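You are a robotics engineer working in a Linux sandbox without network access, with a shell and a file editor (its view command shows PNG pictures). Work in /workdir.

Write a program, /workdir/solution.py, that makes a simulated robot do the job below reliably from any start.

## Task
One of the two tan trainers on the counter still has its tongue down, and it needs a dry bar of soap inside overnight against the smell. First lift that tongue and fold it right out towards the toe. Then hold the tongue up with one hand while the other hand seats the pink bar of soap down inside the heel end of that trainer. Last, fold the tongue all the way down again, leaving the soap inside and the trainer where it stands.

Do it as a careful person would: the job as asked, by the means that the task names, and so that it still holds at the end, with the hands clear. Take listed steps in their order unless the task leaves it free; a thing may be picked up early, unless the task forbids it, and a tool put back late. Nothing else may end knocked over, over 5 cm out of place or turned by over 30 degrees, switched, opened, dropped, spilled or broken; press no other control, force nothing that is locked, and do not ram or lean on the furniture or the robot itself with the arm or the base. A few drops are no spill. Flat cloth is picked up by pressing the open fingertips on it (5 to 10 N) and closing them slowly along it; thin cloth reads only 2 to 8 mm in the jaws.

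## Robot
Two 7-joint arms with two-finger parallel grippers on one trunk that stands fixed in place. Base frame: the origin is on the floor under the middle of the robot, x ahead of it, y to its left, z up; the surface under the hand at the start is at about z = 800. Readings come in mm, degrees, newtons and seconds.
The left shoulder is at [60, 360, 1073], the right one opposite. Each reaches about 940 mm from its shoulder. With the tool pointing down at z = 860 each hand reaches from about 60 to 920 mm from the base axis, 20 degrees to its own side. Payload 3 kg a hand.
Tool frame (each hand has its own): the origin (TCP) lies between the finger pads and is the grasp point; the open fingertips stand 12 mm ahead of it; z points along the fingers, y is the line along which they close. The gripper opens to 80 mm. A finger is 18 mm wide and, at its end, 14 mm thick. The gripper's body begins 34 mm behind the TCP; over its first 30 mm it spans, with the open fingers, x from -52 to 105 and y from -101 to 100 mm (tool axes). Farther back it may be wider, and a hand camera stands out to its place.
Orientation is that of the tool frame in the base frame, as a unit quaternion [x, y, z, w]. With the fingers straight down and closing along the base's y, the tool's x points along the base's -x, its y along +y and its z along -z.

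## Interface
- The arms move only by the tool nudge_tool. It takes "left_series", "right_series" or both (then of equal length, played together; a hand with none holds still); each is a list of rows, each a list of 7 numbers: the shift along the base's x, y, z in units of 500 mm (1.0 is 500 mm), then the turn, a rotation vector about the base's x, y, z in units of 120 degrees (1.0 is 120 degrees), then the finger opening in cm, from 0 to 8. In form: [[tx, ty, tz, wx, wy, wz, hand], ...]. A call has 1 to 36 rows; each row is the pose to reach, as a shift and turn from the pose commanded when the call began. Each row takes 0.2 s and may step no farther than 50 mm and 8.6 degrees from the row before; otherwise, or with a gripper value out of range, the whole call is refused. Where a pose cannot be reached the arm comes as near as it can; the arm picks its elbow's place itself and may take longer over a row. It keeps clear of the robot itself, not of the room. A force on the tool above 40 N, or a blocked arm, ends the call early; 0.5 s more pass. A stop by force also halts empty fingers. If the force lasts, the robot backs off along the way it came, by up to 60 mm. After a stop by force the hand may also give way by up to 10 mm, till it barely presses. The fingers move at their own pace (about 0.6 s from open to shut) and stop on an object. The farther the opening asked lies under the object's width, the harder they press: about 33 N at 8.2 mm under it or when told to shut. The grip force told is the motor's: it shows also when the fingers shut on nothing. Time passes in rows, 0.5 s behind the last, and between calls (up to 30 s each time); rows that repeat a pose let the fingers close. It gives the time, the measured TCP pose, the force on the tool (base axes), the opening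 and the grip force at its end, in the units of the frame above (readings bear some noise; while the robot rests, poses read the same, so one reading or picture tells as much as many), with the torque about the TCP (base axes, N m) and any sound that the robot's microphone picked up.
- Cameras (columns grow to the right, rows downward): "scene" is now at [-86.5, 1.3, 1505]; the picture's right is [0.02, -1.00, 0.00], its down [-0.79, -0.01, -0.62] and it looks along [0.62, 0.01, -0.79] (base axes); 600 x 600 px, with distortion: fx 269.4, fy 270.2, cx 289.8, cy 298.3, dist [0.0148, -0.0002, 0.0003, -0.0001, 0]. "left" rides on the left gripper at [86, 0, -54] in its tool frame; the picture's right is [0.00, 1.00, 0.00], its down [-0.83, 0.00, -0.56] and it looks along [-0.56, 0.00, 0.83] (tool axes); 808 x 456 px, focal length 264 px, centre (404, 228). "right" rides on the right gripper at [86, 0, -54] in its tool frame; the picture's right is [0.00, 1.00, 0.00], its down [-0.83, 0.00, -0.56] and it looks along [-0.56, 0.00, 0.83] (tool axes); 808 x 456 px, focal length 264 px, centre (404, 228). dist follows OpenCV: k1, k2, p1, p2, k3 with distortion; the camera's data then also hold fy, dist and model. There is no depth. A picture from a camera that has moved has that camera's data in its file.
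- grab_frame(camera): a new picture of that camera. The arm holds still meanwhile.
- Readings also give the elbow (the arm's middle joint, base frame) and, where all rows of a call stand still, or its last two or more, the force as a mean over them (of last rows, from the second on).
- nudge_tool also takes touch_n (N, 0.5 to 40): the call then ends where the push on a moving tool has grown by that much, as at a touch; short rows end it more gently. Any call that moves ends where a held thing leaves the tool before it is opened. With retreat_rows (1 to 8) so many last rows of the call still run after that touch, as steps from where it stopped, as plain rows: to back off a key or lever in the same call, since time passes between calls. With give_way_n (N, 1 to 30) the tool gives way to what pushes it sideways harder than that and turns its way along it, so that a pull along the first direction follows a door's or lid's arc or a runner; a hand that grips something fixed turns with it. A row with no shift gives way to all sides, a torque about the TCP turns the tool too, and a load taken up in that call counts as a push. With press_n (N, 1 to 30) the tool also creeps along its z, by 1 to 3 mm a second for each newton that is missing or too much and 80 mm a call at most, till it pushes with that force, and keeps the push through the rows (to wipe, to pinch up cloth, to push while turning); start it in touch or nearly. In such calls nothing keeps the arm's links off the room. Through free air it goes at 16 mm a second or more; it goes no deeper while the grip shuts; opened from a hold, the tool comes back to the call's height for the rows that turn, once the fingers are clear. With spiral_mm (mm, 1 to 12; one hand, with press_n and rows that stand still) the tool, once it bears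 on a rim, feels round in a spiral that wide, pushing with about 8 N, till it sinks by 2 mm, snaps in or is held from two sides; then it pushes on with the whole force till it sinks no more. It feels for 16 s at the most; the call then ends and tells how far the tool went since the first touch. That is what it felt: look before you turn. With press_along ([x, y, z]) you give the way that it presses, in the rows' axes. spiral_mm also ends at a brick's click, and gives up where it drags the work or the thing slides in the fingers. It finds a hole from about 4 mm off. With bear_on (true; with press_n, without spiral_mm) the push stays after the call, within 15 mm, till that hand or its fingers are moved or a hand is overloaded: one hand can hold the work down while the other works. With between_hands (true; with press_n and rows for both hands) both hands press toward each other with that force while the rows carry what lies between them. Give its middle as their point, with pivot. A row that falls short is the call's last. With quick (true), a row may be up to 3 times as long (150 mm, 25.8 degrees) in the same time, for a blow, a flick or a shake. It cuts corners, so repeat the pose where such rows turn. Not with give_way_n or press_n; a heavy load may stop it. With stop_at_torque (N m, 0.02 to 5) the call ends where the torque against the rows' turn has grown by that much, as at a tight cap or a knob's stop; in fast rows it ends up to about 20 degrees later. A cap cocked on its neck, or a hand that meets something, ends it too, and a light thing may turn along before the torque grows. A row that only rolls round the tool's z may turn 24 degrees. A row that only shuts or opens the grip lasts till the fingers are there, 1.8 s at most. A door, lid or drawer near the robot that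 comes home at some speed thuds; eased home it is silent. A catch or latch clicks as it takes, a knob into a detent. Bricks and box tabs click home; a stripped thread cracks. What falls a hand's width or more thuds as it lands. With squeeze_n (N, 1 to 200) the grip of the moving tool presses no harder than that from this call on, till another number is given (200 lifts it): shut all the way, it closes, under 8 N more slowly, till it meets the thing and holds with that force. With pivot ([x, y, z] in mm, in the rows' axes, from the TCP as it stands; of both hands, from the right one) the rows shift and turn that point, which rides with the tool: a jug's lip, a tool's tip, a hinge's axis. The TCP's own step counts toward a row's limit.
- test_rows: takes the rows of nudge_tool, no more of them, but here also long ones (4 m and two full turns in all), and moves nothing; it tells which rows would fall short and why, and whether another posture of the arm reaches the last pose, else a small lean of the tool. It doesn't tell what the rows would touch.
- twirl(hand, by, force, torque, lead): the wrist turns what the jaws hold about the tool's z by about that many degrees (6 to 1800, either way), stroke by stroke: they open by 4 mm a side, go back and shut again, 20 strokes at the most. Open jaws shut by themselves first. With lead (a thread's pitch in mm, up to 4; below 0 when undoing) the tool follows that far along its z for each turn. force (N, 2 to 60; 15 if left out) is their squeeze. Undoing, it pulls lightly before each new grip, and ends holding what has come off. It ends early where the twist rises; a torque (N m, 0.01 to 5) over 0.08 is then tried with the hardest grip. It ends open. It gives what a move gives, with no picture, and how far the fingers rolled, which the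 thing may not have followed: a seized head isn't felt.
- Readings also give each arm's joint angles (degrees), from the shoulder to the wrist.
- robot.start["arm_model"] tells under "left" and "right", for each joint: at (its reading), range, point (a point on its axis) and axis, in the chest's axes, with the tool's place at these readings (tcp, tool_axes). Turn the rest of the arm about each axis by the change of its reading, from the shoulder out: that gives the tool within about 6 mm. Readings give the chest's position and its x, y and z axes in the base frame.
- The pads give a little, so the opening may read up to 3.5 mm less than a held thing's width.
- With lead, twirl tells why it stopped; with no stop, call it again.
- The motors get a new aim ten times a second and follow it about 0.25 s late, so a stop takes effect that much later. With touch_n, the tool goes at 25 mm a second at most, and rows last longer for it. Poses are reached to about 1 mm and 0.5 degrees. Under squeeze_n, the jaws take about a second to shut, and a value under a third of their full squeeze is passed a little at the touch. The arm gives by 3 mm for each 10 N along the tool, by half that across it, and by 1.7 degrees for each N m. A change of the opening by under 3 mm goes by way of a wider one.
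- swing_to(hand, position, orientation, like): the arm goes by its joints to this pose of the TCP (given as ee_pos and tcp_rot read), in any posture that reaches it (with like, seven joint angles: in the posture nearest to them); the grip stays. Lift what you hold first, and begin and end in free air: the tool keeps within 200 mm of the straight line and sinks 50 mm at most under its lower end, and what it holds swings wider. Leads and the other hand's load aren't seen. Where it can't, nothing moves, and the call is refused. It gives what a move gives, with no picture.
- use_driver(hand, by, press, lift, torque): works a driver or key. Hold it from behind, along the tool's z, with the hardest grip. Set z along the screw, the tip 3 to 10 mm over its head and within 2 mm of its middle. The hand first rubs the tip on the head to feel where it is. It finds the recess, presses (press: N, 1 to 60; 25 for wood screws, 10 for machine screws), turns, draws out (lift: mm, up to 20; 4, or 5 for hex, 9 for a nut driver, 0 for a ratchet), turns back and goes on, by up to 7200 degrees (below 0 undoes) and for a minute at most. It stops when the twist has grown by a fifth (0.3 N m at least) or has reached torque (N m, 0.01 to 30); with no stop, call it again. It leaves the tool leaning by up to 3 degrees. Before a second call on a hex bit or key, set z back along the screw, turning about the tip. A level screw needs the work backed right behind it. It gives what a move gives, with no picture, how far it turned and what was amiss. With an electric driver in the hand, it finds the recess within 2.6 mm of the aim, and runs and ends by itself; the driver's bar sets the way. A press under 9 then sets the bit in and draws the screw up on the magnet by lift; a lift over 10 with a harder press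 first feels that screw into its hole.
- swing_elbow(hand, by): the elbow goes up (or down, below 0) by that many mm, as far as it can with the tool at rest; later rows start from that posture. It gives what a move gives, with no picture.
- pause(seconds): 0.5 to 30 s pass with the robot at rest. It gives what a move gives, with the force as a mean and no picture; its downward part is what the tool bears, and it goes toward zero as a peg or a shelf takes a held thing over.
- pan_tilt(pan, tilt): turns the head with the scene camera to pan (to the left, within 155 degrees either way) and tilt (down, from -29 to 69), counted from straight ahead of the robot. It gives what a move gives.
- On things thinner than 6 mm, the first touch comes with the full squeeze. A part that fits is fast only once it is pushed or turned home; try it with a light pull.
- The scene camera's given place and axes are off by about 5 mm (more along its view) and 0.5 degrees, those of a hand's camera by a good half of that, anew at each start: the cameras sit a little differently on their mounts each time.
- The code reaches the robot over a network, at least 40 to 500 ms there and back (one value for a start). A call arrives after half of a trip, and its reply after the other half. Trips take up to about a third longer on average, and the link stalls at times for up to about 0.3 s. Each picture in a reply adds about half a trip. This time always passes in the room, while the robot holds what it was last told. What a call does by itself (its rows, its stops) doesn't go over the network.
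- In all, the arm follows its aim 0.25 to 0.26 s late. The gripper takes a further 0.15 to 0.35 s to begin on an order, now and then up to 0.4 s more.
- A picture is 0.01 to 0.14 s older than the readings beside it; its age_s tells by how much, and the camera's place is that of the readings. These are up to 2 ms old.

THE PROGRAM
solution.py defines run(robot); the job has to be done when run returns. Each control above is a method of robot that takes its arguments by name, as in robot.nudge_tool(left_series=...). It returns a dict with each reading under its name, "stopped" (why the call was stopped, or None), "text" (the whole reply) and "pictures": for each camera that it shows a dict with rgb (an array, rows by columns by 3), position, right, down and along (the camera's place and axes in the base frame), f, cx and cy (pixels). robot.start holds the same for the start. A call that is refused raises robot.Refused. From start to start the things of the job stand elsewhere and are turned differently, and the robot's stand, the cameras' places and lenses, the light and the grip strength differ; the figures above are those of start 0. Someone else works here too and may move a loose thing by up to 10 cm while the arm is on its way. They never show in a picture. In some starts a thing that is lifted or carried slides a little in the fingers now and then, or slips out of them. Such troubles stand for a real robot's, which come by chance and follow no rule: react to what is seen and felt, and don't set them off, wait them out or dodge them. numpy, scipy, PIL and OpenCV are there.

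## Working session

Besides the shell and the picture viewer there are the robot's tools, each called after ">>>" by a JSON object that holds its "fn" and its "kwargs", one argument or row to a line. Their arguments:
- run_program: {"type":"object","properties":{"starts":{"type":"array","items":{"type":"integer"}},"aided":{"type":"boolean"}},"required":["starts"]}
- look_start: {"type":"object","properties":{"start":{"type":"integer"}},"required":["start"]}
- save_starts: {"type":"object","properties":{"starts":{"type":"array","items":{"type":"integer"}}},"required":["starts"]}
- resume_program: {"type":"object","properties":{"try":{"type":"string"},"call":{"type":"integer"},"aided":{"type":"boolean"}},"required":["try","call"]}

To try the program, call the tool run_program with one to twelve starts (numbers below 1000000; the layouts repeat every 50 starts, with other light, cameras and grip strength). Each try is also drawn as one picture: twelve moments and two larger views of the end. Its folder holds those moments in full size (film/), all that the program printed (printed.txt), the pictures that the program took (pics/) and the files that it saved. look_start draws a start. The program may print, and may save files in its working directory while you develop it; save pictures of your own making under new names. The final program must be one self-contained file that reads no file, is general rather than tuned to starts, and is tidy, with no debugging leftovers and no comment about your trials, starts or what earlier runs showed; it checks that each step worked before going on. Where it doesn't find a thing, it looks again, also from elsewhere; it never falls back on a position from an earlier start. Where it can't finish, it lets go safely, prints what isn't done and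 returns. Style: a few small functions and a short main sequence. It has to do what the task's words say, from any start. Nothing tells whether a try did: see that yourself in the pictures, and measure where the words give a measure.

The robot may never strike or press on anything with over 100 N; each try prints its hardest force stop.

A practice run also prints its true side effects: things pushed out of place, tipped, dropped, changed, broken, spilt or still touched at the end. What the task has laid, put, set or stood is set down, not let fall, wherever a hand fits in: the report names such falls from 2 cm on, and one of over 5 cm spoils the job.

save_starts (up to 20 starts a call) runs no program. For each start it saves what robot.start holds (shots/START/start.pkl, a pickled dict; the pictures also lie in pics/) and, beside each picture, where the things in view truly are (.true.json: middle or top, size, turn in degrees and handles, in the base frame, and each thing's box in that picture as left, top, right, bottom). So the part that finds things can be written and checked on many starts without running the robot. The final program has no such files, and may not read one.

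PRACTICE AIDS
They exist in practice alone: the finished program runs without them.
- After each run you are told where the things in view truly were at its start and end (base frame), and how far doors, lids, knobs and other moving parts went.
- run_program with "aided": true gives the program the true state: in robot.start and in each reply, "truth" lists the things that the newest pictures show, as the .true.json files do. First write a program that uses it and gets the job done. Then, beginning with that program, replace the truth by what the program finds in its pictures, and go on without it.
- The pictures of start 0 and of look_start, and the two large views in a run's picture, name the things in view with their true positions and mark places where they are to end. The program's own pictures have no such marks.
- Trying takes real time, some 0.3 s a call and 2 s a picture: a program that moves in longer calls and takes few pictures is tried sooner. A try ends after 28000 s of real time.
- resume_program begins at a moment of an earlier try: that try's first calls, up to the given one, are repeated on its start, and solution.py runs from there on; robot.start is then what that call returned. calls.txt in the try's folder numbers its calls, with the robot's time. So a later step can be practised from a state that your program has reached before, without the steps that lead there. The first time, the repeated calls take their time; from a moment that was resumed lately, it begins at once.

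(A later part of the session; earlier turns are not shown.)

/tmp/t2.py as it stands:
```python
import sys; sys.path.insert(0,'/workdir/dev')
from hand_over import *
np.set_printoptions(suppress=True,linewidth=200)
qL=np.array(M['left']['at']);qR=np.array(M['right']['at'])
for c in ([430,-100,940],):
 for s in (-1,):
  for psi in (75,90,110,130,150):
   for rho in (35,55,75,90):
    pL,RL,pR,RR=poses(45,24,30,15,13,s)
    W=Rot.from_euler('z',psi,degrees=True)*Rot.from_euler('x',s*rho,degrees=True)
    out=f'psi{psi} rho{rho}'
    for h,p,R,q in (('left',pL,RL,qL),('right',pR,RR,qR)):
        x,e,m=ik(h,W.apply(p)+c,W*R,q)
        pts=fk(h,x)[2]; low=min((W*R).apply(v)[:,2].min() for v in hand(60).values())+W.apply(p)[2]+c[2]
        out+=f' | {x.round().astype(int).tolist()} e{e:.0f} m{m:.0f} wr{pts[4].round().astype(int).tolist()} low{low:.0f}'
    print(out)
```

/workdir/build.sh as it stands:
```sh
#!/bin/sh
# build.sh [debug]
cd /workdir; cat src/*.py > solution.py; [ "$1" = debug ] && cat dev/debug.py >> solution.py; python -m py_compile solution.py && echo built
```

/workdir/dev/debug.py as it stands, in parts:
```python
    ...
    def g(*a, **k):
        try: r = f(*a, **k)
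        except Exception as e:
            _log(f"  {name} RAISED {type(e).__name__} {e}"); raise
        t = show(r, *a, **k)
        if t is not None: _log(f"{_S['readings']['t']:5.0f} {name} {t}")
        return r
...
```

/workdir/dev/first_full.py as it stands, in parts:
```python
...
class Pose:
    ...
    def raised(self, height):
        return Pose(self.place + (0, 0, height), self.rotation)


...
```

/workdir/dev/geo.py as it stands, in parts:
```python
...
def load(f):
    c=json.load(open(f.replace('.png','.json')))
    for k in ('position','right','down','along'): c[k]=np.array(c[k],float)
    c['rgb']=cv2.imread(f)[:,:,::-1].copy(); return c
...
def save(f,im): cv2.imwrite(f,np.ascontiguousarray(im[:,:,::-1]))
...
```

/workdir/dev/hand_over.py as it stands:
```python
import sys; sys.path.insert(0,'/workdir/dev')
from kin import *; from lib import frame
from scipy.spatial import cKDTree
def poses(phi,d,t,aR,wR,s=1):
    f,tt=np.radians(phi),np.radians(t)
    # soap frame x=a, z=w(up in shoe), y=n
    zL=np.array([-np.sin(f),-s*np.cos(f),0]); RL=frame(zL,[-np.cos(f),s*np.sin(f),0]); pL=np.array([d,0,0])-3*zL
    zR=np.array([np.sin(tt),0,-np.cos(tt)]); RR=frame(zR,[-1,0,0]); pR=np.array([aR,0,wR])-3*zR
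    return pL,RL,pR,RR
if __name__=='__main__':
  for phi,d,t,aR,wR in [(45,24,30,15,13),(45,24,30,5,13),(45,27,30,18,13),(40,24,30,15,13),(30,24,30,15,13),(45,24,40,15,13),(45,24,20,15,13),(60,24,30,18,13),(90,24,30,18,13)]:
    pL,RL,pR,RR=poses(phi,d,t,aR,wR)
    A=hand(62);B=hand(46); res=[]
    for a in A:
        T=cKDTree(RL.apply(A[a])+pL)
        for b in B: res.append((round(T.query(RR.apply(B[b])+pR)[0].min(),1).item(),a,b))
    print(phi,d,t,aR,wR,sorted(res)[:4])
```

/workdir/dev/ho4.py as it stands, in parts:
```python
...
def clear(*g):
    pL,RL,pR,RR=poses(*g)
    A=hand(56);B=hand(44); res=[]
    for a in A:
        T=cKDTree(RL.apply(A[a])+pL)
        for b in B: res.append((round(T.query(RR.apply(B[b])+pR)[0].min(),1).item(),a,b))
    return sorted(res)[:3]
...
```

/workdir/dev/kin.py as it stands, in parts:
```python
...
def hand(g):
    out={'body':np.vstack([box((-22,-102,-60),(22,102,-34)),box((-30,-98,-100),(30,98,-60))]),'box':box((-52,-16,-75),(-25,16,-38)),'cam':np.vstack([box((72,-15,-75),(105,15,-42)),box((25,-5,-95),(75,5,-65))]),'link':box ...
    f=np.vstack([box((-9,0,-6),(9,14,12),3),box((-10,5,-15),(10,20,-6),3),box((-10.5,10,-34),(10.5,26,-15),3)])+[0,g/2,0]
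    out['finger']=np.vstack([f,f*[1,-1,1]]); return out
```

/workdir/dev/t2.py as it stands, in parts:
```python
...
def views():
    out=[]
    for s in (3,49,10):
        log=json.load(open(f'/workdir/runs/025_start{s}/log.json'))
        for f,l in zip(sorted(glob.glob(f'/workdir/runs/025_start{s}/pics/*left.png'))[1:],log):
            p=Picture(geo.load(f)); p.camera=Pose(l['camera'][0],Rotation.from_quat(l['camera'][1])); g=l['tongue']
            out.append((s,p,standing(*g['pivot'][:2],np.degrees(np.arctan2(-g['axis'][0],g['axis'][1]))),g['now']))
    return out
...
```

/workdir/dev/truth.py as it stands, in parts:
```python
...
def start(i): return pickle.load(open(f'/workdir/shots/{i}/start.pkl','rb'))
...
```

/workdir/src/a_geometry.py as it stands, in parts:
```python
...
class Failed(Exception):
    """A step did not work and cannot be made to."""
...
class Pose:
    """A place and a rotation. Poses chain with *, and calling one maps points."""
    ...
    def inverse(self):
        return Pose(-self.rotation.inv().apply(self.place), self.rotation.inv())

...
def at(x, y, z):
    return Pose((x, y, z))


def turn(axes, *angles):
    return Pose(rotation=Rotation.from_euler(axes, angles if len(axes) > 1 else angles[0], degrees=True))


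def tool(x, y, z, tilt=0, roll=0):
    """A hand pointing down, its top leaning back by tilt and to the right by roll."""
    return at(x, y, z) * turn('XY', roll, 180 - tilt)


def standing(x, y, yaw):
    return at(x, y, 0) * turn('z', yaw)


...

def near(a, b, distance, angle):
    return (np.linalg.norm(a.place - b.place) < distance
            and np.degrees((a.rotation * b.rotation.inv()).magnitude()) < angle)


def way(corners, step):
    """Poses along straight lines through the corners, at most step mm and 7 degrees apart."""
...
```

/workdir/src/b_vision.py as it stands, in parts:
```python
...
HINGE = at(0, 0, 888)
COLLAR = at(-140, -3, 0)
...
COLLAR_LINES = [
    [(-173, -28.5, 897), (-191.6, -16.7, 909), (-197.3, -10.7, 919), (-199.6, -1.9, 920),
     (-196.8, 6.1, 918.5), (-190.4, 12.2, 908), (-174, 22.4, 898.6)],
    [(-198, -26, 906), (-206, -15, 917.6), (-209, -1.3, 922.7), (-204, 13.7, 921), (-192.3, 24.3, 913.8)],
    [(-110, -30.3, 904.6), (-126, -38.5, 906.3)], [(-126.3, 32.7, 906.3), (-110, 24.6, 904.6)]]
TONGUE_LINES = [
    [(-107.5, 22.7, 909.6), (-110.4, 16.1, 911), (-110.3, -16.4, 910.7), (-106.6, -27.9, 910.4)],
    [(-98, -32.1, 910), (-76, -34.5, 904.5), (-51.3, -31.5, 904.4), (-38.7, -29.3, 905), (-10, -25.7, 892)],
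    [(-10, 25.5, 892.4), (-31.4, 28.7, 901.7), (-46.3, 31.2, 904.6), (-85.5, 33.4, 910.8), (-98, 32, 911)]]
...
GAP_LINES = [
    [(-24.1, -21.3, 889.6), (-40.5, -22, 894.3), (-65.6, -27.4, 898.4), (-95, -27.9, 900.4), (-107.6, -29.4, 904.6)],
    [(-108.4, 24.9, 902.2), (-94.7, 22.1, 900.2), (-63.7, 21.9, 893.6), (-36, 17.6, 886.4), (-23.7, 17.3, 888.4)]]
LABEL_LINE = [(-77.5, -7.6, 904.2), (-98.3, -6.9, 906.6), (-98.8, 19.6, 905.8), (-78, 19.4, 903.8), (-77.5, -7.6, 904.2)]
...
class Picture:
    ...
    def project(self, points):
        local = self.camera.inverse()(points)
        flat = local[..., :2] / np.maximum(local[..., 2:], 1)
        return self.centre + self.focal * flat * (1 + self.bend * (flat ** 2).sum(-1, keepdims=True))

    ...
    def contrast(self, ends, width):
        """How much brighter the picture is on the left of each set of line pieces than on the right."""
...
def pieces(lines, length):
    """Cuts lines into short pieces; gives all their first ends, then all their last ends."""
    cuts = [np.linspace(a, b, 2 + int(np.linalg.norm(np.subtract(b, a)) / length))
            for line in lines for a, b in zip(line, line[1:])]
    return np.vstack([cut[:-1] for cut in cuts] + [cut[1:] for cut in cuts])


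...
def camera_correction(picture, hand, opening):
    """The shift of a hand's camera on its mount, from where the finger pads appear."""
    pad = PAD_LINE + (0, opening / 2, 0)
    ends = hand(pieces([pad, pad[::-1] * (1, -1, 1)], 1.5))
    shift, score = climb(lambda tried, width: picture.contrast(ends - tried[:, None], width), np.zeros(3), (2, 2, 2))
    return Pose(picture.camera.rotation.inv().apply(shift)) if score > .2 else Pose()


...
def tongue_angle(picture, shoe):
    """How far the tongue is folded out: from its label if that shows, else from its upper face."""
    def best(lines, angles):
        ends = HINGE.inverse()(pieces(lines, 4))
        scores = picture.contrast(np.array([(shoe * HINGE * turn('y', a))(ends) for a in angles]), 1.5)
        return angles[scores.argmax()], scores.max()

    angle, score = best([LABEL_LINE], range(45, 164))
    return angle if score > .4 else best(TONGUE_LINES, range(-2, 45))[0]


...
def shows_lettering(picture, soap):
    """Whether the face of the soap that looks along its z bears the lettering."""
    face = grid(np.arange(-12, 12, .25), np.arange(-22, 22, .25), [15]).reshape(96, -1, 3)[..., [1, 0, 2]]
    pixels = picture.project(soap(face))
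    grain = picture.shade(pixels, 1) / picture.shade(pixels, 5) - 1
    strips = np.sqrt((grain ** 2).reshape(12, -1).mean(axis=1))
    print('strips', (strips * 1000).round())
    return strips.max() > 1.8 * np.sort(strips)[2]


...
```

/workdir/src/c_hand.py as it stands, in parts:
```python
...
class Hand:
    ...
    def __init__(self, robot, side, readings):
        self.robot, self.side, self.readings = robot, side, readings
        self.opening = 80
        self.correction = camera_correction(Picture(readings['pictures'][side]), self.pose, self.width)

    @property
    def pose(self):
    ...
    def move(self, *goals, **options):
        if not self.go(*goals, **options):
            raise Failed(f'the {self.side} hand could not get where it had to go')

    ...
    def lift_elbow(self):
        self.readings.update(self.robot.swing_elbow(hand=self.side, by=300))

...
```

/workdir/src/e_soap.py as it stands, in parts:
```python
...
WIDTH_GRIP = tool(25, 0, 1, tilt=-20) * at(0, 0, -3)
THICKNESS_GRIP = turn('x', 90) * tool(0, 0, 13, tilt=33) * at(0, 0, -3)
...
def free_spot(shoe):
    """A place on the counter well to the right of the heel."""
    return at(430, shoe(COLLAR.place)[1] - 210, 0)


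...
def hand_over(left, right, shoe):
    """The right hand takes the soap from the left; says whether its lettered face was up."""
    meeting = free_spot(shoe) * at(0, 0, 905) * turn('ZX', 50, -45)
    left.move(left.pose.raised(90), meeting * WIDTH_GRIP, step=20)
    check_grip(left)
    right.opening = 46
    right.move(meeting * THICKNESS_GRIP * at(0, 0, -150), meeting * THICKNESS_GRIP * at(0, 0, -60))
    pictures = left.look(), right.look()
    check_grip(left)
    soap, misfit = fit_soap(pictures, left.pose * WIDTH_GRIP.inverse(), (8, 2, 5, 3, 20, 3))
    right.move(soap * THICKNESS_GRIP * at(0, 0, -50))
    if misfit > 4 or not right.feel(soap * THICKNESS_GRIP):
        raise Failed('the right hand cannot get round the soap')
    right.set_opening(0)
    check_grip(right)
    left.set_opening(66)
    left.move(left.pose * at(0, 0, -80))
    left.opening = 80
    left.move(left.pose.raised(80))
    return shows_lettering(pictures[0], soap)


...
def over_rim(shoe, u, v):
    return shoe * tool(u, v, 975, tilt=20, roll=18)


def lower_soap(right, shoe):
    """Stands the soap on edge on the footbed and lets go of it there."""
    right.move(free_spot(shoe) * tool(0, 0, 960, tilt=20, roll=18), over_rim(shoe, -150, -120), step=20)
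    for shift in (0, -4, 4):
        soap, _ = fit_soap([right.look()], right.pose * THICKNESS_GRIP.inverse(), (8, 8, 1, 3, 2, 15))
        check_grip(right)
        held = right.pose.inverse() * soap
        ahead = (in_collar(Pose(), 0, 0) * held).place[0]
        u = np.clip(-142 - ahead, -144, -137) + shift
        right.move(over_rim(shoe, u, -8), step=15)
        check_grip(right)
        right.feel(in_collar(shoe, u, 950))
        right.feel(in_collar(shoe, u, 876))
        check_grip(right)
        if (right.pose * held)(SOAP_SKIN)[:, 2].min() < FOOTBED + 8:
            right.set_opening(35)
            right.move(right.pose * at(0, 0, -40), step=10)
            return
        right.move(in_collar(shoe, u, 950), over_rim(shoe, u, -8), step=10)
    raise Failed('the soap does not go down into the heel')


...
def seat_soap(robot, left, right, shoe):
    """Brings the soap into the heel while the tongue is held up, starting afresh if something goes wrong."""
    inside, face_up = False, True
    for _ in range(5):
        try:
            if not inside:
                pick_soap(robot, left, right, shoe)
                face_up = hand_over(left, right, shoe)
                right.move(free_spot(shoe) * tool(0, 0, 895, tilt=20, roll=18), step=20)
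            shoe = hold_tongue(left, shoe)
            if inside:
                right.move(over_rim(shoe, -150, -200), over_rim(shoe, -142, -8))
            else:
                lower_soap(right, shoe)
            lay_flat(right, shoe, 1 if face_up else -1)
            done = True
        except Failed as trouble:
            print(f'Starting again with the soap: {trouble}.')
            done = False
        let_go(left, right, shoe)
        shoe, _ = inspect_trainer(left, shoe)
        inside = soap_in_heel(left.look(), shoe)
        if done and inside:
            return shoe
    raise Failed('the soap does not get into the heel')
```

```bash
cd /workdir && cat > dev/clear.py <<'E'
import sys; sys.path.insert(0,'/workdir/dev')
import numpy as np, kin
np.set_printoptions(suppress=True,linewidth=200,precision=0)
exec(''.join(open('/workdir/src/'+f).read() for f in ('a_geometry.py','b_vision.py','c_hand.py','d_tongue.py','e_soap.py')))
HP=np.vstack([v[::7] for v in kin.hand(46).values()])
def dbox(P,lo,hi): return np.linalg.norm(P-np.clip(P,lo,hi),axis=1).min()
def dryer(P,pv):
    P=P-[pv[0]-660,pv[1]-123,0]
    return min(dbox(P,(535,-900,800),(900,-362,1200)),dbox(P,(495,-397,915),(540,-373,1135)))
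def arm_pts(h,q):
    p,R,pts=kin.fk(h,q)
    a,b,c=pts[3],pts[4],pts[6]
    z=R.apply([0,0,1.])
    S=[(np.linspace(a,b,8),62),(np.linspace(b,p-207*z,3),50),(np.array([p-240*z]),48)]
    return p,R,S
def clearance(h,q,pv):
    p,R,S=arm_pts(h,q)
    return dryer(R.apply(HP)+p,pv), min(dryer(P,pv)-r for P,r in S)
def walk(h,q,goals,pv,step=40):
    p,R,_=kin.fk(h,q); worst=[999,999,999,0]
    for pose in way([Pose(p,R),*goals],step):
        q,e,m=kin.ik(h,pose.place,pose.rotation,q,.05)
        c=clearance(h,q,pv); worst=[min(worst[0],c[0]),min(worst[1],c[1]),min(worst[2],m),max(worst[3],e)]
    return q,np.array(worst)
PARK=np.array([4,-44,0,149,0,75,4.])
if __name__=='__main__':
    pv=(660,123); shoe=standing(*pv,8.3)
    for x,dy,z,psi,rho in ((430,-210,905,50,-45),(420,-200,1000,50,-45),(400,-190,905,50,-45),(400,-190,905,35,-45),(400,-190,905,20,-45),(400,-190,905,35,-55),(400,-190,905,20,-55),(380,-170,905,35,-50)):
        m=at(x,shoe(COLLAR.place)[1]+dy,z)*turn('ZX',psi,rho); g=m*THICKNESS_GRIP
        q,w=walk('right',PARK,[g*at(0,0,-150)],pv); q2,w2=walk('right',q,[g],pv)
        ql,wl=walk('left',np.array([0,-43,0,148,0,75,0.]),[tool(430,-60,1000),m*WIDTH_GRIP],pv)
        print(x,dy,z,psi,rho,'axis',(g.rotation.apply([0,0,-100])),'|',w,w2,q2,'| left',wl[2:],ql)
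E
python dev/clear.py
```

```text
430 -210 905 50 -45 axis [ 10. -80.  59.] | [  0. -29.  20.   0.] [  0. -27.  25.   0.] [ 40.   2. -22. 148.  78.  55. -81.] | left [4. 0.] [-13.  44.  67. 140.  27. -29.  42.]
420 -200 1000 50 -45 axis [ 10. -80.  59.] | [ 3. 24. 24.  0.] [11. 20. 24.  0.] [ 40. -14. -21. 150.  67.  53. -64.] | left [25.  0.] [ 16.   5.  39. 131. 107.   8.  -9.]
400 -190 905 50 -45 axis [ 10. -80.  59.] | [ 0.  0. 17.  0.] [ 0.  3. 20.  0.] [ 44.  -1. -21. 152.  82.  51. -82.] | left [0. 0.] [-17.  44.  70. 146.  25. -33.  44.]
400 -190 905 35 -45 axis [-11. -80.  59.] | [55. 78.  6.  0.] [64. 75.  8.  0.] [ 49.  -5. -22. 156. 100.  41. -83.] | left [25.  0.] [  1.  20.  50. 131. 109.  13. -34.]
400 -190 905 20 -45 axis [-31. -74.  59.] | [ 80. 136.   0.  15.] [107. 132.   2.   0.] [-22. -12.  55. 159. 122.  41. -82.] | left [25.  0.] [ -7.  24.  56. 132.  77.  19. -19.]
400 -190 905 35 -55 axis [-17. -71.  69.] | [ 70. 106.   3.   0.] [ 87. 104.   5.   0.] [ 52.  -7. -19. 156. 102.  29. -86.] | left [25.  0.] [  4.  18.  44. 133. 126.  24. -55.]
400 -190 905 20 -55 axis [-35. -64.  69.] | [ 84. 159.   0.  15.] [121. 155.   2.   0.] [-36. -31.  77. 160. 123.  44. -70.] | left [25.  0.] [ -7.  24.  53. 132.  97.  26. -42.]
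380 -170 905 35 -50 axis [-14. -75.  64.] | [ 80. 112.   2.   0.] [ 99. 113.   4.   0.] [ 51.  -7. -16. 157. 106.  32. -86.] | left [25.  0.] [  7.  12.  42. 138. 121.  23. -45.]
```

```bash
cd /workdir && cat > dev/clear.py <<'E'
import sys; sys.path.insert(0,'/workdir/dev')
import numpy as np, kin
np.set_printoptions(suppress=True,linewidth=200,precision=0)
exec(''.join(open('/workdir/src/'+f).read() for f in ('a_geometry.py','b_vision.py','c_hand.py','d_tongue.py','e_soap.py')))
HP=np.vstack([v[::9] for v in kin.hand(46).values()])
MD={h:(np.array(m['point']),np.array(m['axis'])/np.linalg.norm(m['axis'],axis=1)[:,None],np.array(m['at']),np.array(m['tcp']),np.array(m['tool_axes']).T,np.array(m['range'])) for h,m in kin.M.items()}
def fk(h,q):
    P,A,q0,tcp,T,_=MD[h]; R=np.eye(3); t=np.zeros(3); pts=np.zeros((7,3)); ax=np.zeros((7,3))
    for i in range(7):
        pts[i]=R@P[i]+t; ax[i]=R@A[i]; r=cv2.Rodrigues(A[i]*np.radians(q[i]-q0[i]))[0]
        t=R@(P[i]-r@P[i])+t; R=R@r
    return R@tcp+t+kin.C,R@T,pts+kin.C,ax
def ik(h,pose,q):
    rg=MD[h][5]; mid=rg.mean(1); half=(rg[:,1]-rg[:,0])/2; G=pose.rotation.as_matrix()
    for it in range(6):
        p,R,pts,ax=fk(h,q)
        e=np.r_[pose.place-p,300*cv2.Rodrigues(G@R.T)[0][:,0]]
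        if it and np.linalg.norm(e)<.7: break
        J=np.vstack([np.cross(ax,p-pts).T,300*ax.T]); Ji=J.T@np.linalg.inv(J@J.T+100*np.eye(6))
        q=np.clip(q+np.degrees(Ji@e)+(it==0)*(np.eye(7)-Ji@J)@(-6*((q-mid)/half)**5),rg[:,0],rg[:,1])
    return q,np.linalg.norm(e),np.min(half-np.abs(q-mid)),(p,R,pts)
def dbox(P,lo,hi): return np.linalg.norm(P-np.clip(P,lo,hi),axis=1).min()
def dryer(P,pv):
    P=P-[pv[0]-660,pv[1]-123,0]
    return min(dbox(P,(535,-900,800),(900,-362,1200)),dbox(P,(495,-397,915),(540,-373,1135)))
def shoes(P,shoe):
    return min(dbox(shoe.inverse()(P),(-222,-58,800),(90,190,922)),(P[:,2]-800).min())
def walk(h,q,goals,pv,shoe,step=40):
    p,R,_,_=fk(h,q); worst=[999,999,999,0]
    for pose in way([Pose(p,Rotation.from_matrix(R)),*goals],step):
        q,e,m,(p,R,pts)=ik(h,pose,q); z=R[:,2]; H=HP@R.T+p
        S=[(H,0),(np.linspace(pts[3],pts[4],8),62),(np.linspace(pts[4],p-207*z,3),50),(np.array([p-240*z]),48)]
        worst=[min(worst[0],*[dryer(P,pv)-r for P,r in S]),min(worst[1],*[shoes(P,shoe)-r for P,r in S]),min(worst[2],m),max(worst[3],e)]
    return q,np.array(worst)
PARK=np.array([0,-44,0,149,0,75,0.])
STANDS=[((660,23),)*2,((660,123),)*2,((760,23),)*2,((760,123),)*2,((600,28),(710,73))]
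if __name__=='__main__':
    res=[]
    for x,dy,z,psi,rho in itertools.product((390,420,450),(-130,-160,-190),(920,970),(20,30,40),(-38,-48,-58)):
        W=[]
        for sp,pv in STANDS[:2]+STANDS[4:]:
            shoe=standing(*sp,8)
            m=at(x,shoe(COLLAR.place)[1]+dy,z)*turn('ZX',psi,rho); g=m*THICKNESS_GRIP
            q,w=walk('right',PARK,[g*at(0,0,-110),g],pv,shoe,60)
            ql,_=walk('left',PARK,[tool(430,-100,1000)],pv,shoe,80); ql,wl=walk('left',ql,[m*WIDTH_GRIP,m*WIDTH_GRIP*at(0,0,-80)],pv,shoe,60)
            W.append(np.r_[w[:3],wl[1:3]])
        W=np.min(W,0); res.append((min(W/[50,40,12,40,12]),x,dy,z,psi,rho,W))
    for r in sorted(res,key=lambda r:-r[0])[:22]: print(f'{r[0]:.2f}',*r[1:])
E
time python dev/clear.py
```

```text
0.57 390 -190 970 40 -38 [ 37. 113.  12.  23.  29.]
0.44 420 -190 970 30 -38 [ 55. 113.  10.  18.  37.]
0.44 450 -190 970 20 -38 [ 62. 113.   8.  18.  46.]
0.43 390 -160 970 40 -38 [ 40. 109.  12.  17.  25.]
0.40 390 -130 970 40 -38 [40. 85. 12. 16. 22.]
0.36 390 -190 970 30 -38 [ 69. 113.   4.  14.  33.]
0.36 450 -190 970 30 -38 [ 26. 113.  14.  14.  41.]
0.29 450 -190 970 40 -48 [ 20. 129.  18.  12.  21.]
0.25 420 -190 970 30 -48 [ 62. 127.   8.  10.  28.]
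0.24 450 -190 970 20 -48 [ 67. 124.   6.  10.  42.]
0.24 390 -190 970 40 -48 [ 58. 129.   9.  10.  13.]
0.22 420 -190 970 40 -48 [ 38. 129.  14.   9.  17.]
0.22 420 -130 970 40 -38 [17. 85. 17.  9. 26.]
0.22 390 -130 970 30 -38 [71. 87.  4.  9. 27.]
0.22 390 -160 970 30 -38 [ 70. 109.   5.   9.  29.]
0.21 420 -130 970 30 -38 [66. 88. 10.  9. 31.]
0.21 420 -160 970 40 -38 [ 17. 111.  16.   9.  29.]
0.21 420 -160 970 30 -38 [ 60. 110.  10.   9.  34.]
0.21 450 -160 970 30 -38 [ 32. 108.  14.   9.  38.]
0.21 450 -130 970 30 -38 [39. 86. 14.  9. 36.]
0.21 450 -160 970 20 -38 [ 66. 107.   7.   9.  43.]
0.21 450 -130 970 20 -38 [67. 87.  7.  9. 41.]
real	0m53.223s
user	0m53.330s
sys	0m0.088s
```

```bash
cd /workdir && cat > /tmp/d.py <<'E'
exec(open('/workdir/dev/clear.py').read().split("if __name__")[0])
for sp,pv in STANDS[:2]+STANDS[4:]:
    shoe=standing(*sp,8)
    m=at(390,shoe(COLLAR.place)[1]-190,970)*turn('ZX',40,-38)
    ql,w0=walk('left',PARK,[tool(430,-100,1000)],pv,shoe,80); q2,wl=walk('left',ql,[m*WIDTH_GRIP],pv,shoe,60)
    p,R,pts,_=fk('left',q2); H=HP@R.T+p
    print(sp,ql,w0,q2,wl,shoes(H,shoe),pts[3],pts[4],p)
E
python /tmp/d.py
```

```text
(660, 23) [ 14.  15.  39. 114. -11.  55.  59.] [273.  67.  24.   0.] [  2.  25.  58. 130.  29.  -3.  54.] [262.  60.  30.   0.] 72.28625077772003 [ 230.  284. 1341.] [ 305.  -13. 1096.] [ 408. -171.  973.]
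(660, 123) [ 14.  15.  39. 114. -11.  55.  59.] [176.  93.  24.   0.] [ -2.   5.  56. 137.  83.  15.   7.] [185.  67.  36.   0.] 72.28596643350382 [ 136.  294. 1384.] [ 305.   34. 1143.] [408. -71. 973.]
(600, 28) [ 14.  15.  39. 114. -11.  55.  59.] [240.  67.  24.   0.] [  1.  25.  60. 131.  31.  -3.  52.] [232.  23.  30.   0.] 24.908135496586457 [ 229.  287. 1343.] [ 304.  -11. 1098.] [ 408. -166.  973.]
```

```bash
cd /workdir && sed -i 's/itertools.product((390,420,450),(-130,-160,-190),(920,970),(20,30,40),(-38,-48,-58))/itertools.product((390,410,430),(-180,-210),(950,975,1000),(25,32,39),(-32,-39,-46))/; s/at(0,0,-110)/at(0,0,-95)/; s/\[50,40,12,40,12\]/[50,40,12,25,12]/' dev/clear.py && time python dev/clear.py
```

```text
1.04 430 -180 1000 32 -46 [ 52. 141.  13.  28.  33.]
1.00 410 -180 1000 39 -46 [ 50. 141.  13.  27.  24.]
0.98 410 -180 1000 32 -32 [ 49. 134.  12.  49.  38.]
0.96 390 -180 1000 39 -39 [ 48. 143.  11.  41.  28.]
0.92 410 -210 1000 32 -32 [ 46. 134.  12.  58.  41.]
0.90 410 -210 975 32 -32 [ 46. 109.  11.  39.  39.]
0.90 410 -180 975 32 -32 [ 49. 109.  11.  24.  36.]
0.88 410 -180 1000 32 -39 [ 61. 143.  11.  37.  34.]
0.88 430 -210 975 32 -46 [ 44. 131.  11.  27.  30.]
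0.88 430 -210 1000 32 -46 [ 44. 156.  13.  43.  33.]
0.88 410 -210 1000 32 -39 [ 54. 145.  11.  49.  37.]
0.87 390 -210 1000 39 -39 [ 44. 145.  11.  49.  32.]
0.87 390 -210 975 39 -39 [ 43. 120.  11.  30.  30.]
0.86 390 -180 975 39 -39 [ 44. 120.  11.  21.  28.]
0.85 430 -180 1000 32 -39 [ 43. 143.  14.  38.  37.]
0.84 410 -210 1000 39 -46 [ 42. 156.  13.  41.  25.]
0.84 430 -180 1000 25 -32 [ 62. 134.  10.  49.  44.]
0.82 410 -210 950 32 -32 [46. 84. 10. 20. 39.]
0.81 430 -210 1000 25 -32 [ 57. 134.  10.  58.  47.]
0.80 390 -180 1000 39 -46 [ 62. 141.  10.  30.  22.]
0.78 410 -210 975 32 -39 [ 54. 120.   9.  30.  36.]
0.78 410 -210 975 39 -46 [ 39. 131.  13.  24.  21.]
real	0m54.443s
user	0m54.526s
sys	0m0.092s
```

```bash
cd /workdir && ls runs/031_start3/pics | head -12; cat dev/t3.py | head -50; cat > /tmp/d.py <<'E'
exec(open('/workdir/dev/clear.py').read().split("if __name__")[0])
import pickle,json,glob
for sp,pv in STANDS:
    shoe=standing(*sp,8)
    m=at(420,shoe(COLLAR.place)[1]-190,990)*turn('ZX',32,-42); g=m*THICKNESS_GRIP
    q,w=walk('right',PARK,[g*at(0,0,-100),g],pv,shoe)
    q2,w2=walk('right',q,[over_rim(shoe,-150,-120),over_rim(shoe,-142,-8)],pv,shoe)
    q3,w3=walk('right',q2,[over_rim(shoe,-150,-200).raised(65),tool(360,-340,1130)],pv,shoe)
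    ql,_=walk('left',PARK,[tool(430,-100,1000)],pv,shoe,80); ql,wl=walk('left',ql,[m*WIDTH_GRIP,m*WIDTH_GRIP*at(0,0,-80)],pv,shoe)
    print(sp,w,q,w2,q2,w3,q3,'L',wl)
out=[]
for s in range(50):
    st=pickle.load(open(f'shots/{s}/start.pkl','rb'))
    pv=[t for t in json.load(open(f'shots/{s}/pics/000_scene.true.json')) if t['name']=='right shoe tongue'][0]['pivot'][:2]
    if s==49: pv=(710,73)
    q=np.array(st['right_joint angles'])
    out.append((walk('right',q,[tool(360,-340,1130)],pv,standing(*pv,8))[1][0].round(),s,st['right_ee_pos']))
print(sorted(out)[:8])
E
python /tmp/d.py
```

```text
000_left.json
000_left.png
000_right.json
000_right.png
000_scene.json
000_scene.png
009_scene.json
009_scene.png
011_left.json
011_left.png
033_left.json
033_left.png
from t2 import *
V=views()
def ep(C,n=4):
    return np.vstack([a+(b-a)*((np.arange(n)[:,None]+.5)/n) for a,b in zip(C,C[1:])]), np.repeat(np.diff(C,axis=0),n,0)*.02
def samp(g,X): return cv2.remap(g,X.astype(np.float32),None,cv2.INTER_LINEAR,borderMode=cv2.BORDER_REPLICATE)
def meas(pic,P,Q,r):
    a=pic.project(P); d=pic.project(Q)-a; n=d[...,::-1]*[1,-1]/np.linalg.norm(d,axis=-1,keepdims=True)
    g=cv2.GaussianBlur(pic.grey,(0,0),.8); o=np.arange(-r,r+.01,.1)
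    X=a[:,None]+o[None,:,None]*n[:,None]; c=samp(g,X+1.2*n[:,None])-samp(g,X-1.2*n[:,None])
    c=cv2.GaussianBlur(c,(9,1),2)
    return a+o[c.argmax(1)][:,None]*n,n,c.max(1)*((c.argmax(1)>0)&(c.argmax(1)<len(o)-1))
def fold(a): return HINGE*turn('y',a)*HINGE.inverse()
def learn(lines,frames,rs,prior=.1):
    L=[np.array(l,float) for l in lines]; cut=np.cumsum([len(l) for l in L])[:-1]; X0=np.vstack(L); X=X0.copy()
    def pts(X):
        e=[ep(c) for c in np.split(X,cut)]; return np.vstack([a for a,b in e]),np.vstack([b for a,b in e])
    for r in rs:
        P,T=pts(X); M=[meas(p,F(P),F(P+T),r) for p,F in frames]
        def res(x):
            P=pts(x.reshape(-1,3))[0]
            return np.r_[np.concatenate([((p.project(F(P))-q)*n).sum(1)*(k>.05) for (p,F),(q,n,k) in zip(frames,M)]),prior*(x-X0.ravel())]
        s=least_squares(res,X.ravel(),loss='soft_l1',f_scale=.5); X=s.x.reshape(-1,3)
    print('rms',np.sqrt(np.mean(s.fun**2)),'contrast',np.mean([m[2] for m in M],0).reshape(-1,4).mean(1))
    return [c.round(1).tolist() for c in np.split(X,cut)]
if __name__=='__main__':
    # collar-only stands
    for s,p,S,a in V:
        ends=pieces(COLLAR_LINES,4)-COLLAR.place; F=S*COLLAR
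        b,sc=climb(lambda t,w:p.contrast(F(stood(ends,t)),w),np.zeros(3),(2,2,1.5)); print(s,a,b,round(sc,2))
    # label by threshold
    for s,p,S,a in V:
        if a<60: continue
        T=S*fold(a); px=p.project(T(np.array([(-70,-15,900),(-70,28,900),(-104,28,905),(-104,-15,905)])))
        print(s,a,px.round().tolist())
    lab=[[(-75,-8,903),(-75,19,903),(-97,19,905),(-97,-8,905),(-75,-8,903)]]
    for l in (lab,[lab[0][::-1]]):
        print(learn(l,[(p,S*fold(a)) for s,p,S,a in V if a>60],(12,10,8,5,3)))
    gap=[[(-24,-20.5,890),(-50,-25,893),(-62,-28,895),(-88,-28.5,900),(-108,-31,903)],[(-108,26,903),(-88,22,900),(-62,21.5,895),(-40,17,892),(-24,16.5,890)]]
    print(learn(gap,[(p,S) for s,p,S,a in V if a>60],(5,4,3,3)))
(660, 23) [ 54. 140.  12.   0.] [ 44. -27. -36. 161.  66.  41. -60.] [78. 29. 15.  0.] [ 50.   6. -11. 136.  24.  12.  13.] [95. 42. 22.  0.] [ 18. -49. -11. 151.  -8.  77.  12.] L [257.  42.  37.   0.]
(660, 123) [ 54. 140.  11.   0.] [ 54. -18. -27. 156.  86.  35. -64.] [78. 29. 22.  0.] [ 66.  16. -20. 123.  22.  16.  23.] [53. 42. 23.  0.] [ 31. -52. -21. 151. -16.  80.  21.] L [184.  42.  34.   0.]
(760, 23) [149. 140.  12.   0.] [ 44. -27. -36. 161.  66.  41. -60.] [140.  29.  18.   0.] [ 60.  20. -28. 117.  40.  23.  -3.] [119.  42.  23.   0.] [ 31. -52. -21. 151. -16.  79.  21.] L [285. 123.  37.   0.]
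(760, 123) [147. 140.  11.   0.] [ 54. -18. -27. 156.  86.  35. -64.] [140.  29.  25.   0.] [ 66.  30. -29. 104.  38.  27.   8.] [83. 42. 24.  0.] [ 37. -54. -25. 150. -21.  81.  25.] L [227. 123.  34.   0.]
(600, 28) [ 86. 140.  12.   0.] [ 45. -26. -35. 161.  67.  41. -60.] [103.  29.  14.   0.] [ 35.  -0.   8. 145.  15.   9.  25.] [110.  42.  18.   0.] [  8. -48.  -3. 151.  -2.  77.   6.] L [225.  28.  37.   0.]Traceback (most recent call last):
  File "/tmp/d.py", line 14, in <module>
    pv=[t for t in json.load(open(f'shots/{s}/pics/000_scene.true.json')) if t['name']=='right shoe tongue'][0]['pivot'][:2]
                                                                             ~^^^^^^^^
TypeError: string indices must be integers, not 'str'
```

```bash
cd /workdir && cat > /tmp/d.py <<'E'
exec(open('/workdir/dev/clear.py').read().split("if __name__")[0])
import pickle,json,glob
out=[]
for s in range(50):
    st=pickle.load(open(f'shots/{s}/start.pkl','rb'))
    T={t['name']:t for f in glob.glob(f'shots/{s}/pics/*.true.json') for t in json.load(open(f))['things']}
    pv=T['right shoe tongue']['pivot'][:2]
    if s==49: pv=(710,73)
    q=np.array(st['right_joint angles'])
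    out.append((walk('right',q,[tool(360,-340,1130)],pv,standing(*pv,8))[1][0].round(),s,st['right_ee_pos'],pv))
print(*sorted(out)[:5],sep='\n')
import geo
c=geo.load('runs/031_start3/pics/033_left.png')
st=pickle.load(open('shots/3/start.pkl','rb'))
corr=camera_correction(Picture(st['pictures']['left']),Pose(st['left_ee_pos'],Rotation.from_quat(st['left_tcp_rot'])),st['left_gripper_width'])
print(corr.place.round(2).tolist())
p=Picture(c,corr); S=standing(710.3,74,7.4)
im=cv2.resize(c['rgb'],None,fx=2,fy=2)
def lab(shoe):
    ends = HINGE.inverse()(pieces([LABEL_LINE], 4)); A=range(45,164)
    sc=p.contrast(np.array([(shoe*HINGE*turn('y',a))(ends) for a in A]),1.5); return A[sc.argmax()],round(float(sc.max()),2)
print(lab(S),lab(standing(710.2,76.3,8.3)))
for L in COLLAR_LINES+GAP_LINES: cv2.polylines(im,[(p.project(S(L))*2+.5).astype(np.int32)],False,(0,255,0))
cv2.polylines(im,[(p.project((S*HINGE*turn('y',151)*HINGE.inverse())(LABEL_LINE))*2+.5).astype(np.int32)],False,(255,0,0))
geo.save('/tmp/a.png',im[:,400:1200])
E
python /tmp/d.py
```

```text
(np.float64(28.0), 33, [621.6, -150.8, 1168.9], [660.0, 123.0])
(np.float64(31.0), 2, [602.8, -263.4, 1221.7], [660.0, 73.0])
(np.float64(38.0), 8, [579.6, -266.8, 1156.3], [710.0, 73.0])
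(np.float64(41.0), 21, [611.5, -219.1, 1163.9], [660.0, 73.0])
(np.float64(46.0), 47, [605.0, -129.2, 1215.9], [660.0, 123.0])
[1.24, 2.89, 2.44]
(152, 0.84) (152, 0.38)
```

View /tmp/a.png

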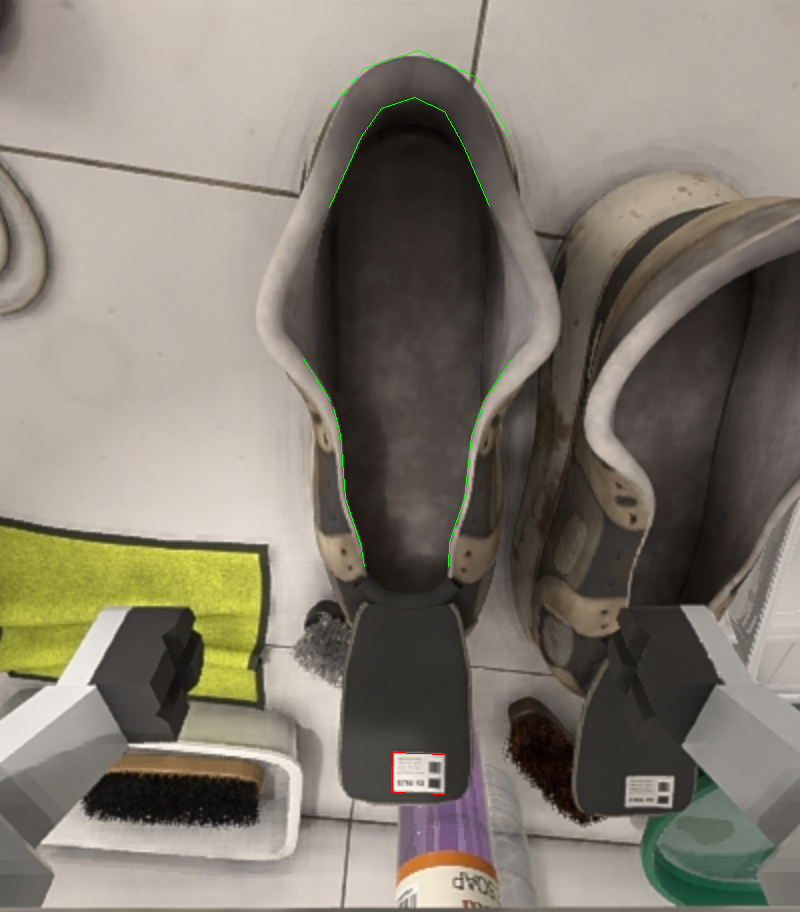

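```bash
cd /workdir && python - <<'E'
import re
def sub(f,a,b):
    s=open(f).read(); assert s.count(a)==1,(f,a,s.count(a)); open(f,'w').write(s.replace(a,b))
sub('src/b_vision.py','''    def best(lines, angles):
        ends = HINGE.inverse()(pieces(lines, 4))
        scores = picture.contrast(np.array([(shoe * HINGE * turn('y', a))(ends) for a in angles]), 1.5)
        return angles[scores.argmax()], scores.max()

    angle, score = best([LABEL_LINE], range(45, 164))
    return angle if score > .4 else best(TONGUE_LINES, range(-2, 45))[0]
''','''    def best(lines, angles, play):
        ends = HINGE.inverse()(pieces(lines, 4))
        folded = np.array([(HINGE * turn('y', angle))(ends) for angle in angles])
        scores = np.max([picture.contrast(shoe(folded + (0, v, 0)), 1.5) for v in range(-play, play + 1)], axis=0)
        return angles[scores.argmax()], scores.max()

    angle, score = best([LABEL_LINE], range(45, 164), play=8)
    return angle if score > .5 else best(TONGUE_LINES, range(-2, 45), play=0)[0]
''')
sub('src/b_vision.py',"    print('strips', (strips * 1000).round())\n","")
sub('src/a_geometry.py',"float)\n\n\n\ndef near","float)\n\n\ndef near")
sub('src/c_hand.py','''            raise Failed(f'the {self.side} hand could not get where it had to go')''','''            raise Failed(self.readings['stopped'] or f'the {self.side} hand fell short')''')
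sub('src/c_hand.py','''        self.opening = 80
        self.move(tool(380, 420 if self.side == 'left' else -340, 1130))
''','''        self.opening = 80
        self.lift_elbow()
        self.move(tool(370, 420 if self.side == 'left' else -340, 1130))
''')
sub('src/e_soap.py',"at(430, shoe(COLLAR.place)[1] - 210, 0)","at(420, shoe(COLLAR.place)[1] - 190, 0)")
sub('src/e_soap.py',"at(0, 0, 905) * turn('ZX', 50, -45)","at(0, 0, 990) * turn('ZX', 32, -42)")
sub('src/e_soap.py',"left.pose.raised(90), meeting","left.pose.raised(130), meeting")
sub('src/e_soap.py',"at(0, 0, -150), meeting","at(0, 0, -100), meeting")
sub('src/e_soap.py',"    left.move(left.pose.raised(80))\n","    left.move(left.pose.raised(30))\n")
sub('src/e_soap.py',"    right.move(free_spot(shoe) * tool(0, 0, 960, tilt=20, roll=18), over_rim(shoe, -150, -120), step=20)\n","    right.move(over_rim(shoe, -150, -120), step=20)\n")
sub('src/e_soap.py',"                right.move(free_spot(shoe) * tool(0, 0, 895, tilt=20, roll=18), step=20)\n","")
E
cat dev/t2.py | head -30; cat > /tmp/d.py <<'E'
import sys; sys.path.insert(0,'/workdir/dev')
from t2 import *
out=[]
for s,p,S,a in views():
    r=[]
    for lines,angles,play in (([LABEL_LINE],range(45,164),8),):
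        ends = HINGE.inverse()(pieces(lines, 4))
        folded = np.array([(HINGE * turn('y', angle))(ends) for angle in angles])
        scores = np.max([p.contrast(S(folded + (0, v, 0)), 1.5) for v in range(-play, play + 1)], axis=0)
    out.append((round(a),angles[scores.argmax()],round(float(scores.max()),2)))
print(sorted(out))
E
python /tmp/d.py
```

```text
from t1 import *
import json
def views():
    out=[]
    for s in (3,49,10):
        log=json.load(open(f'/workdir/runs/025_start{s}/log.json'))
        for f,l in zip(sorted(glob.glob(f'/workdir/runs/025_start{s}/pics/*left.png'))[1:],log):
            p=Picture(geo.load(f)); p.camera=Pose(l['camera'][0],Rotation.from_quat(l['camera'][1])); g=l['tongue']
            out.append((s,p,standing(*g['pivot'][:2],np.degrees(np.arctan2(-g['axis'][0],g['axis'][1]))),g['now']))
    return out
def ortho(p,S,z,ur=(-230,130),vr=(-60,60),s=2.6):
    V,U=np.meshgrid(np.arange(vr[0],vr[1],1/s),np.arange(ur[0],ur[1],1/s))
    im=cv2.remap(p.rgb,p.project(S(np.stack([U,V,U*0+z],-1))).astype(np.float32),None,cv2.INTER_LINEAR); im=(np.clip(im/np.percentile(p.rgb,85),0,1)**.7*255).astype(np.uint8); g=im.copy()
    for a in range(ur[0],ur[1],10): cv2.line(g,(0,int((a-ur[0])*s)),(im.shape[1],int((a-ur[0])*s)),(255,0,0) if a%50==0 else (0,160,255),1); cv2.putText(g,str(a),(0,int((a-ur[0])*s)-2),0,.35,(255,0,0))
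    for a in range(vr[0],vr[1],10): cv2.line(g,(int((a-vr[0])*s),0),(int((a-vr[0])*s),im.shape[0]),(255,0,0) if a%50==0 else (0,160,255),1)
    return cv2.addWeighted(im,.6,g,.4,0)
if __name__=='__main__':
    V=views()
    s,p,S,a=V[6]; s2,p2,S2,a2=V[14]
    geo.save('/workdir/dev/m.png',geo.tile([ortho(p,S,895,ur=(-140,130),s=3.6),ortho(p2,S2,895,ur=(-140,130),s=3.6),ortho(V[15][1],V[15][2],895,ur=(-140,130),s=3.6)],3))
[(0, 52, 0.16), (0, 54, 0.18), (0, 55, 0.18), (0, 69, 0.14), (0, 70, 0.17), (0, 132, 0.31), (24, 55, 0.16), (24, 66, 0.17), (25, 52, 0.16), (25, 70, 0.17), (26, 56, 0.17), (26, 132, 0.32), (69, 69, 0.68), (70, 71, 0.62), (72, 72, 0.63), (114, 119, 0.82), (115, 112, 0.71), (115, 115, 0.82), (156, 157, 0.83), (156, 158, 0.8), (157, 155, 0.82), (157, 156, 0.84), (157, 157, 0.83), (157, 157, 0.85)]
```

```bash
cd /workdir && sed -i 's/if score > .5 else/if score > .46 else/' src/b_vision.py && ./build.sh debug
```

```text
built
```

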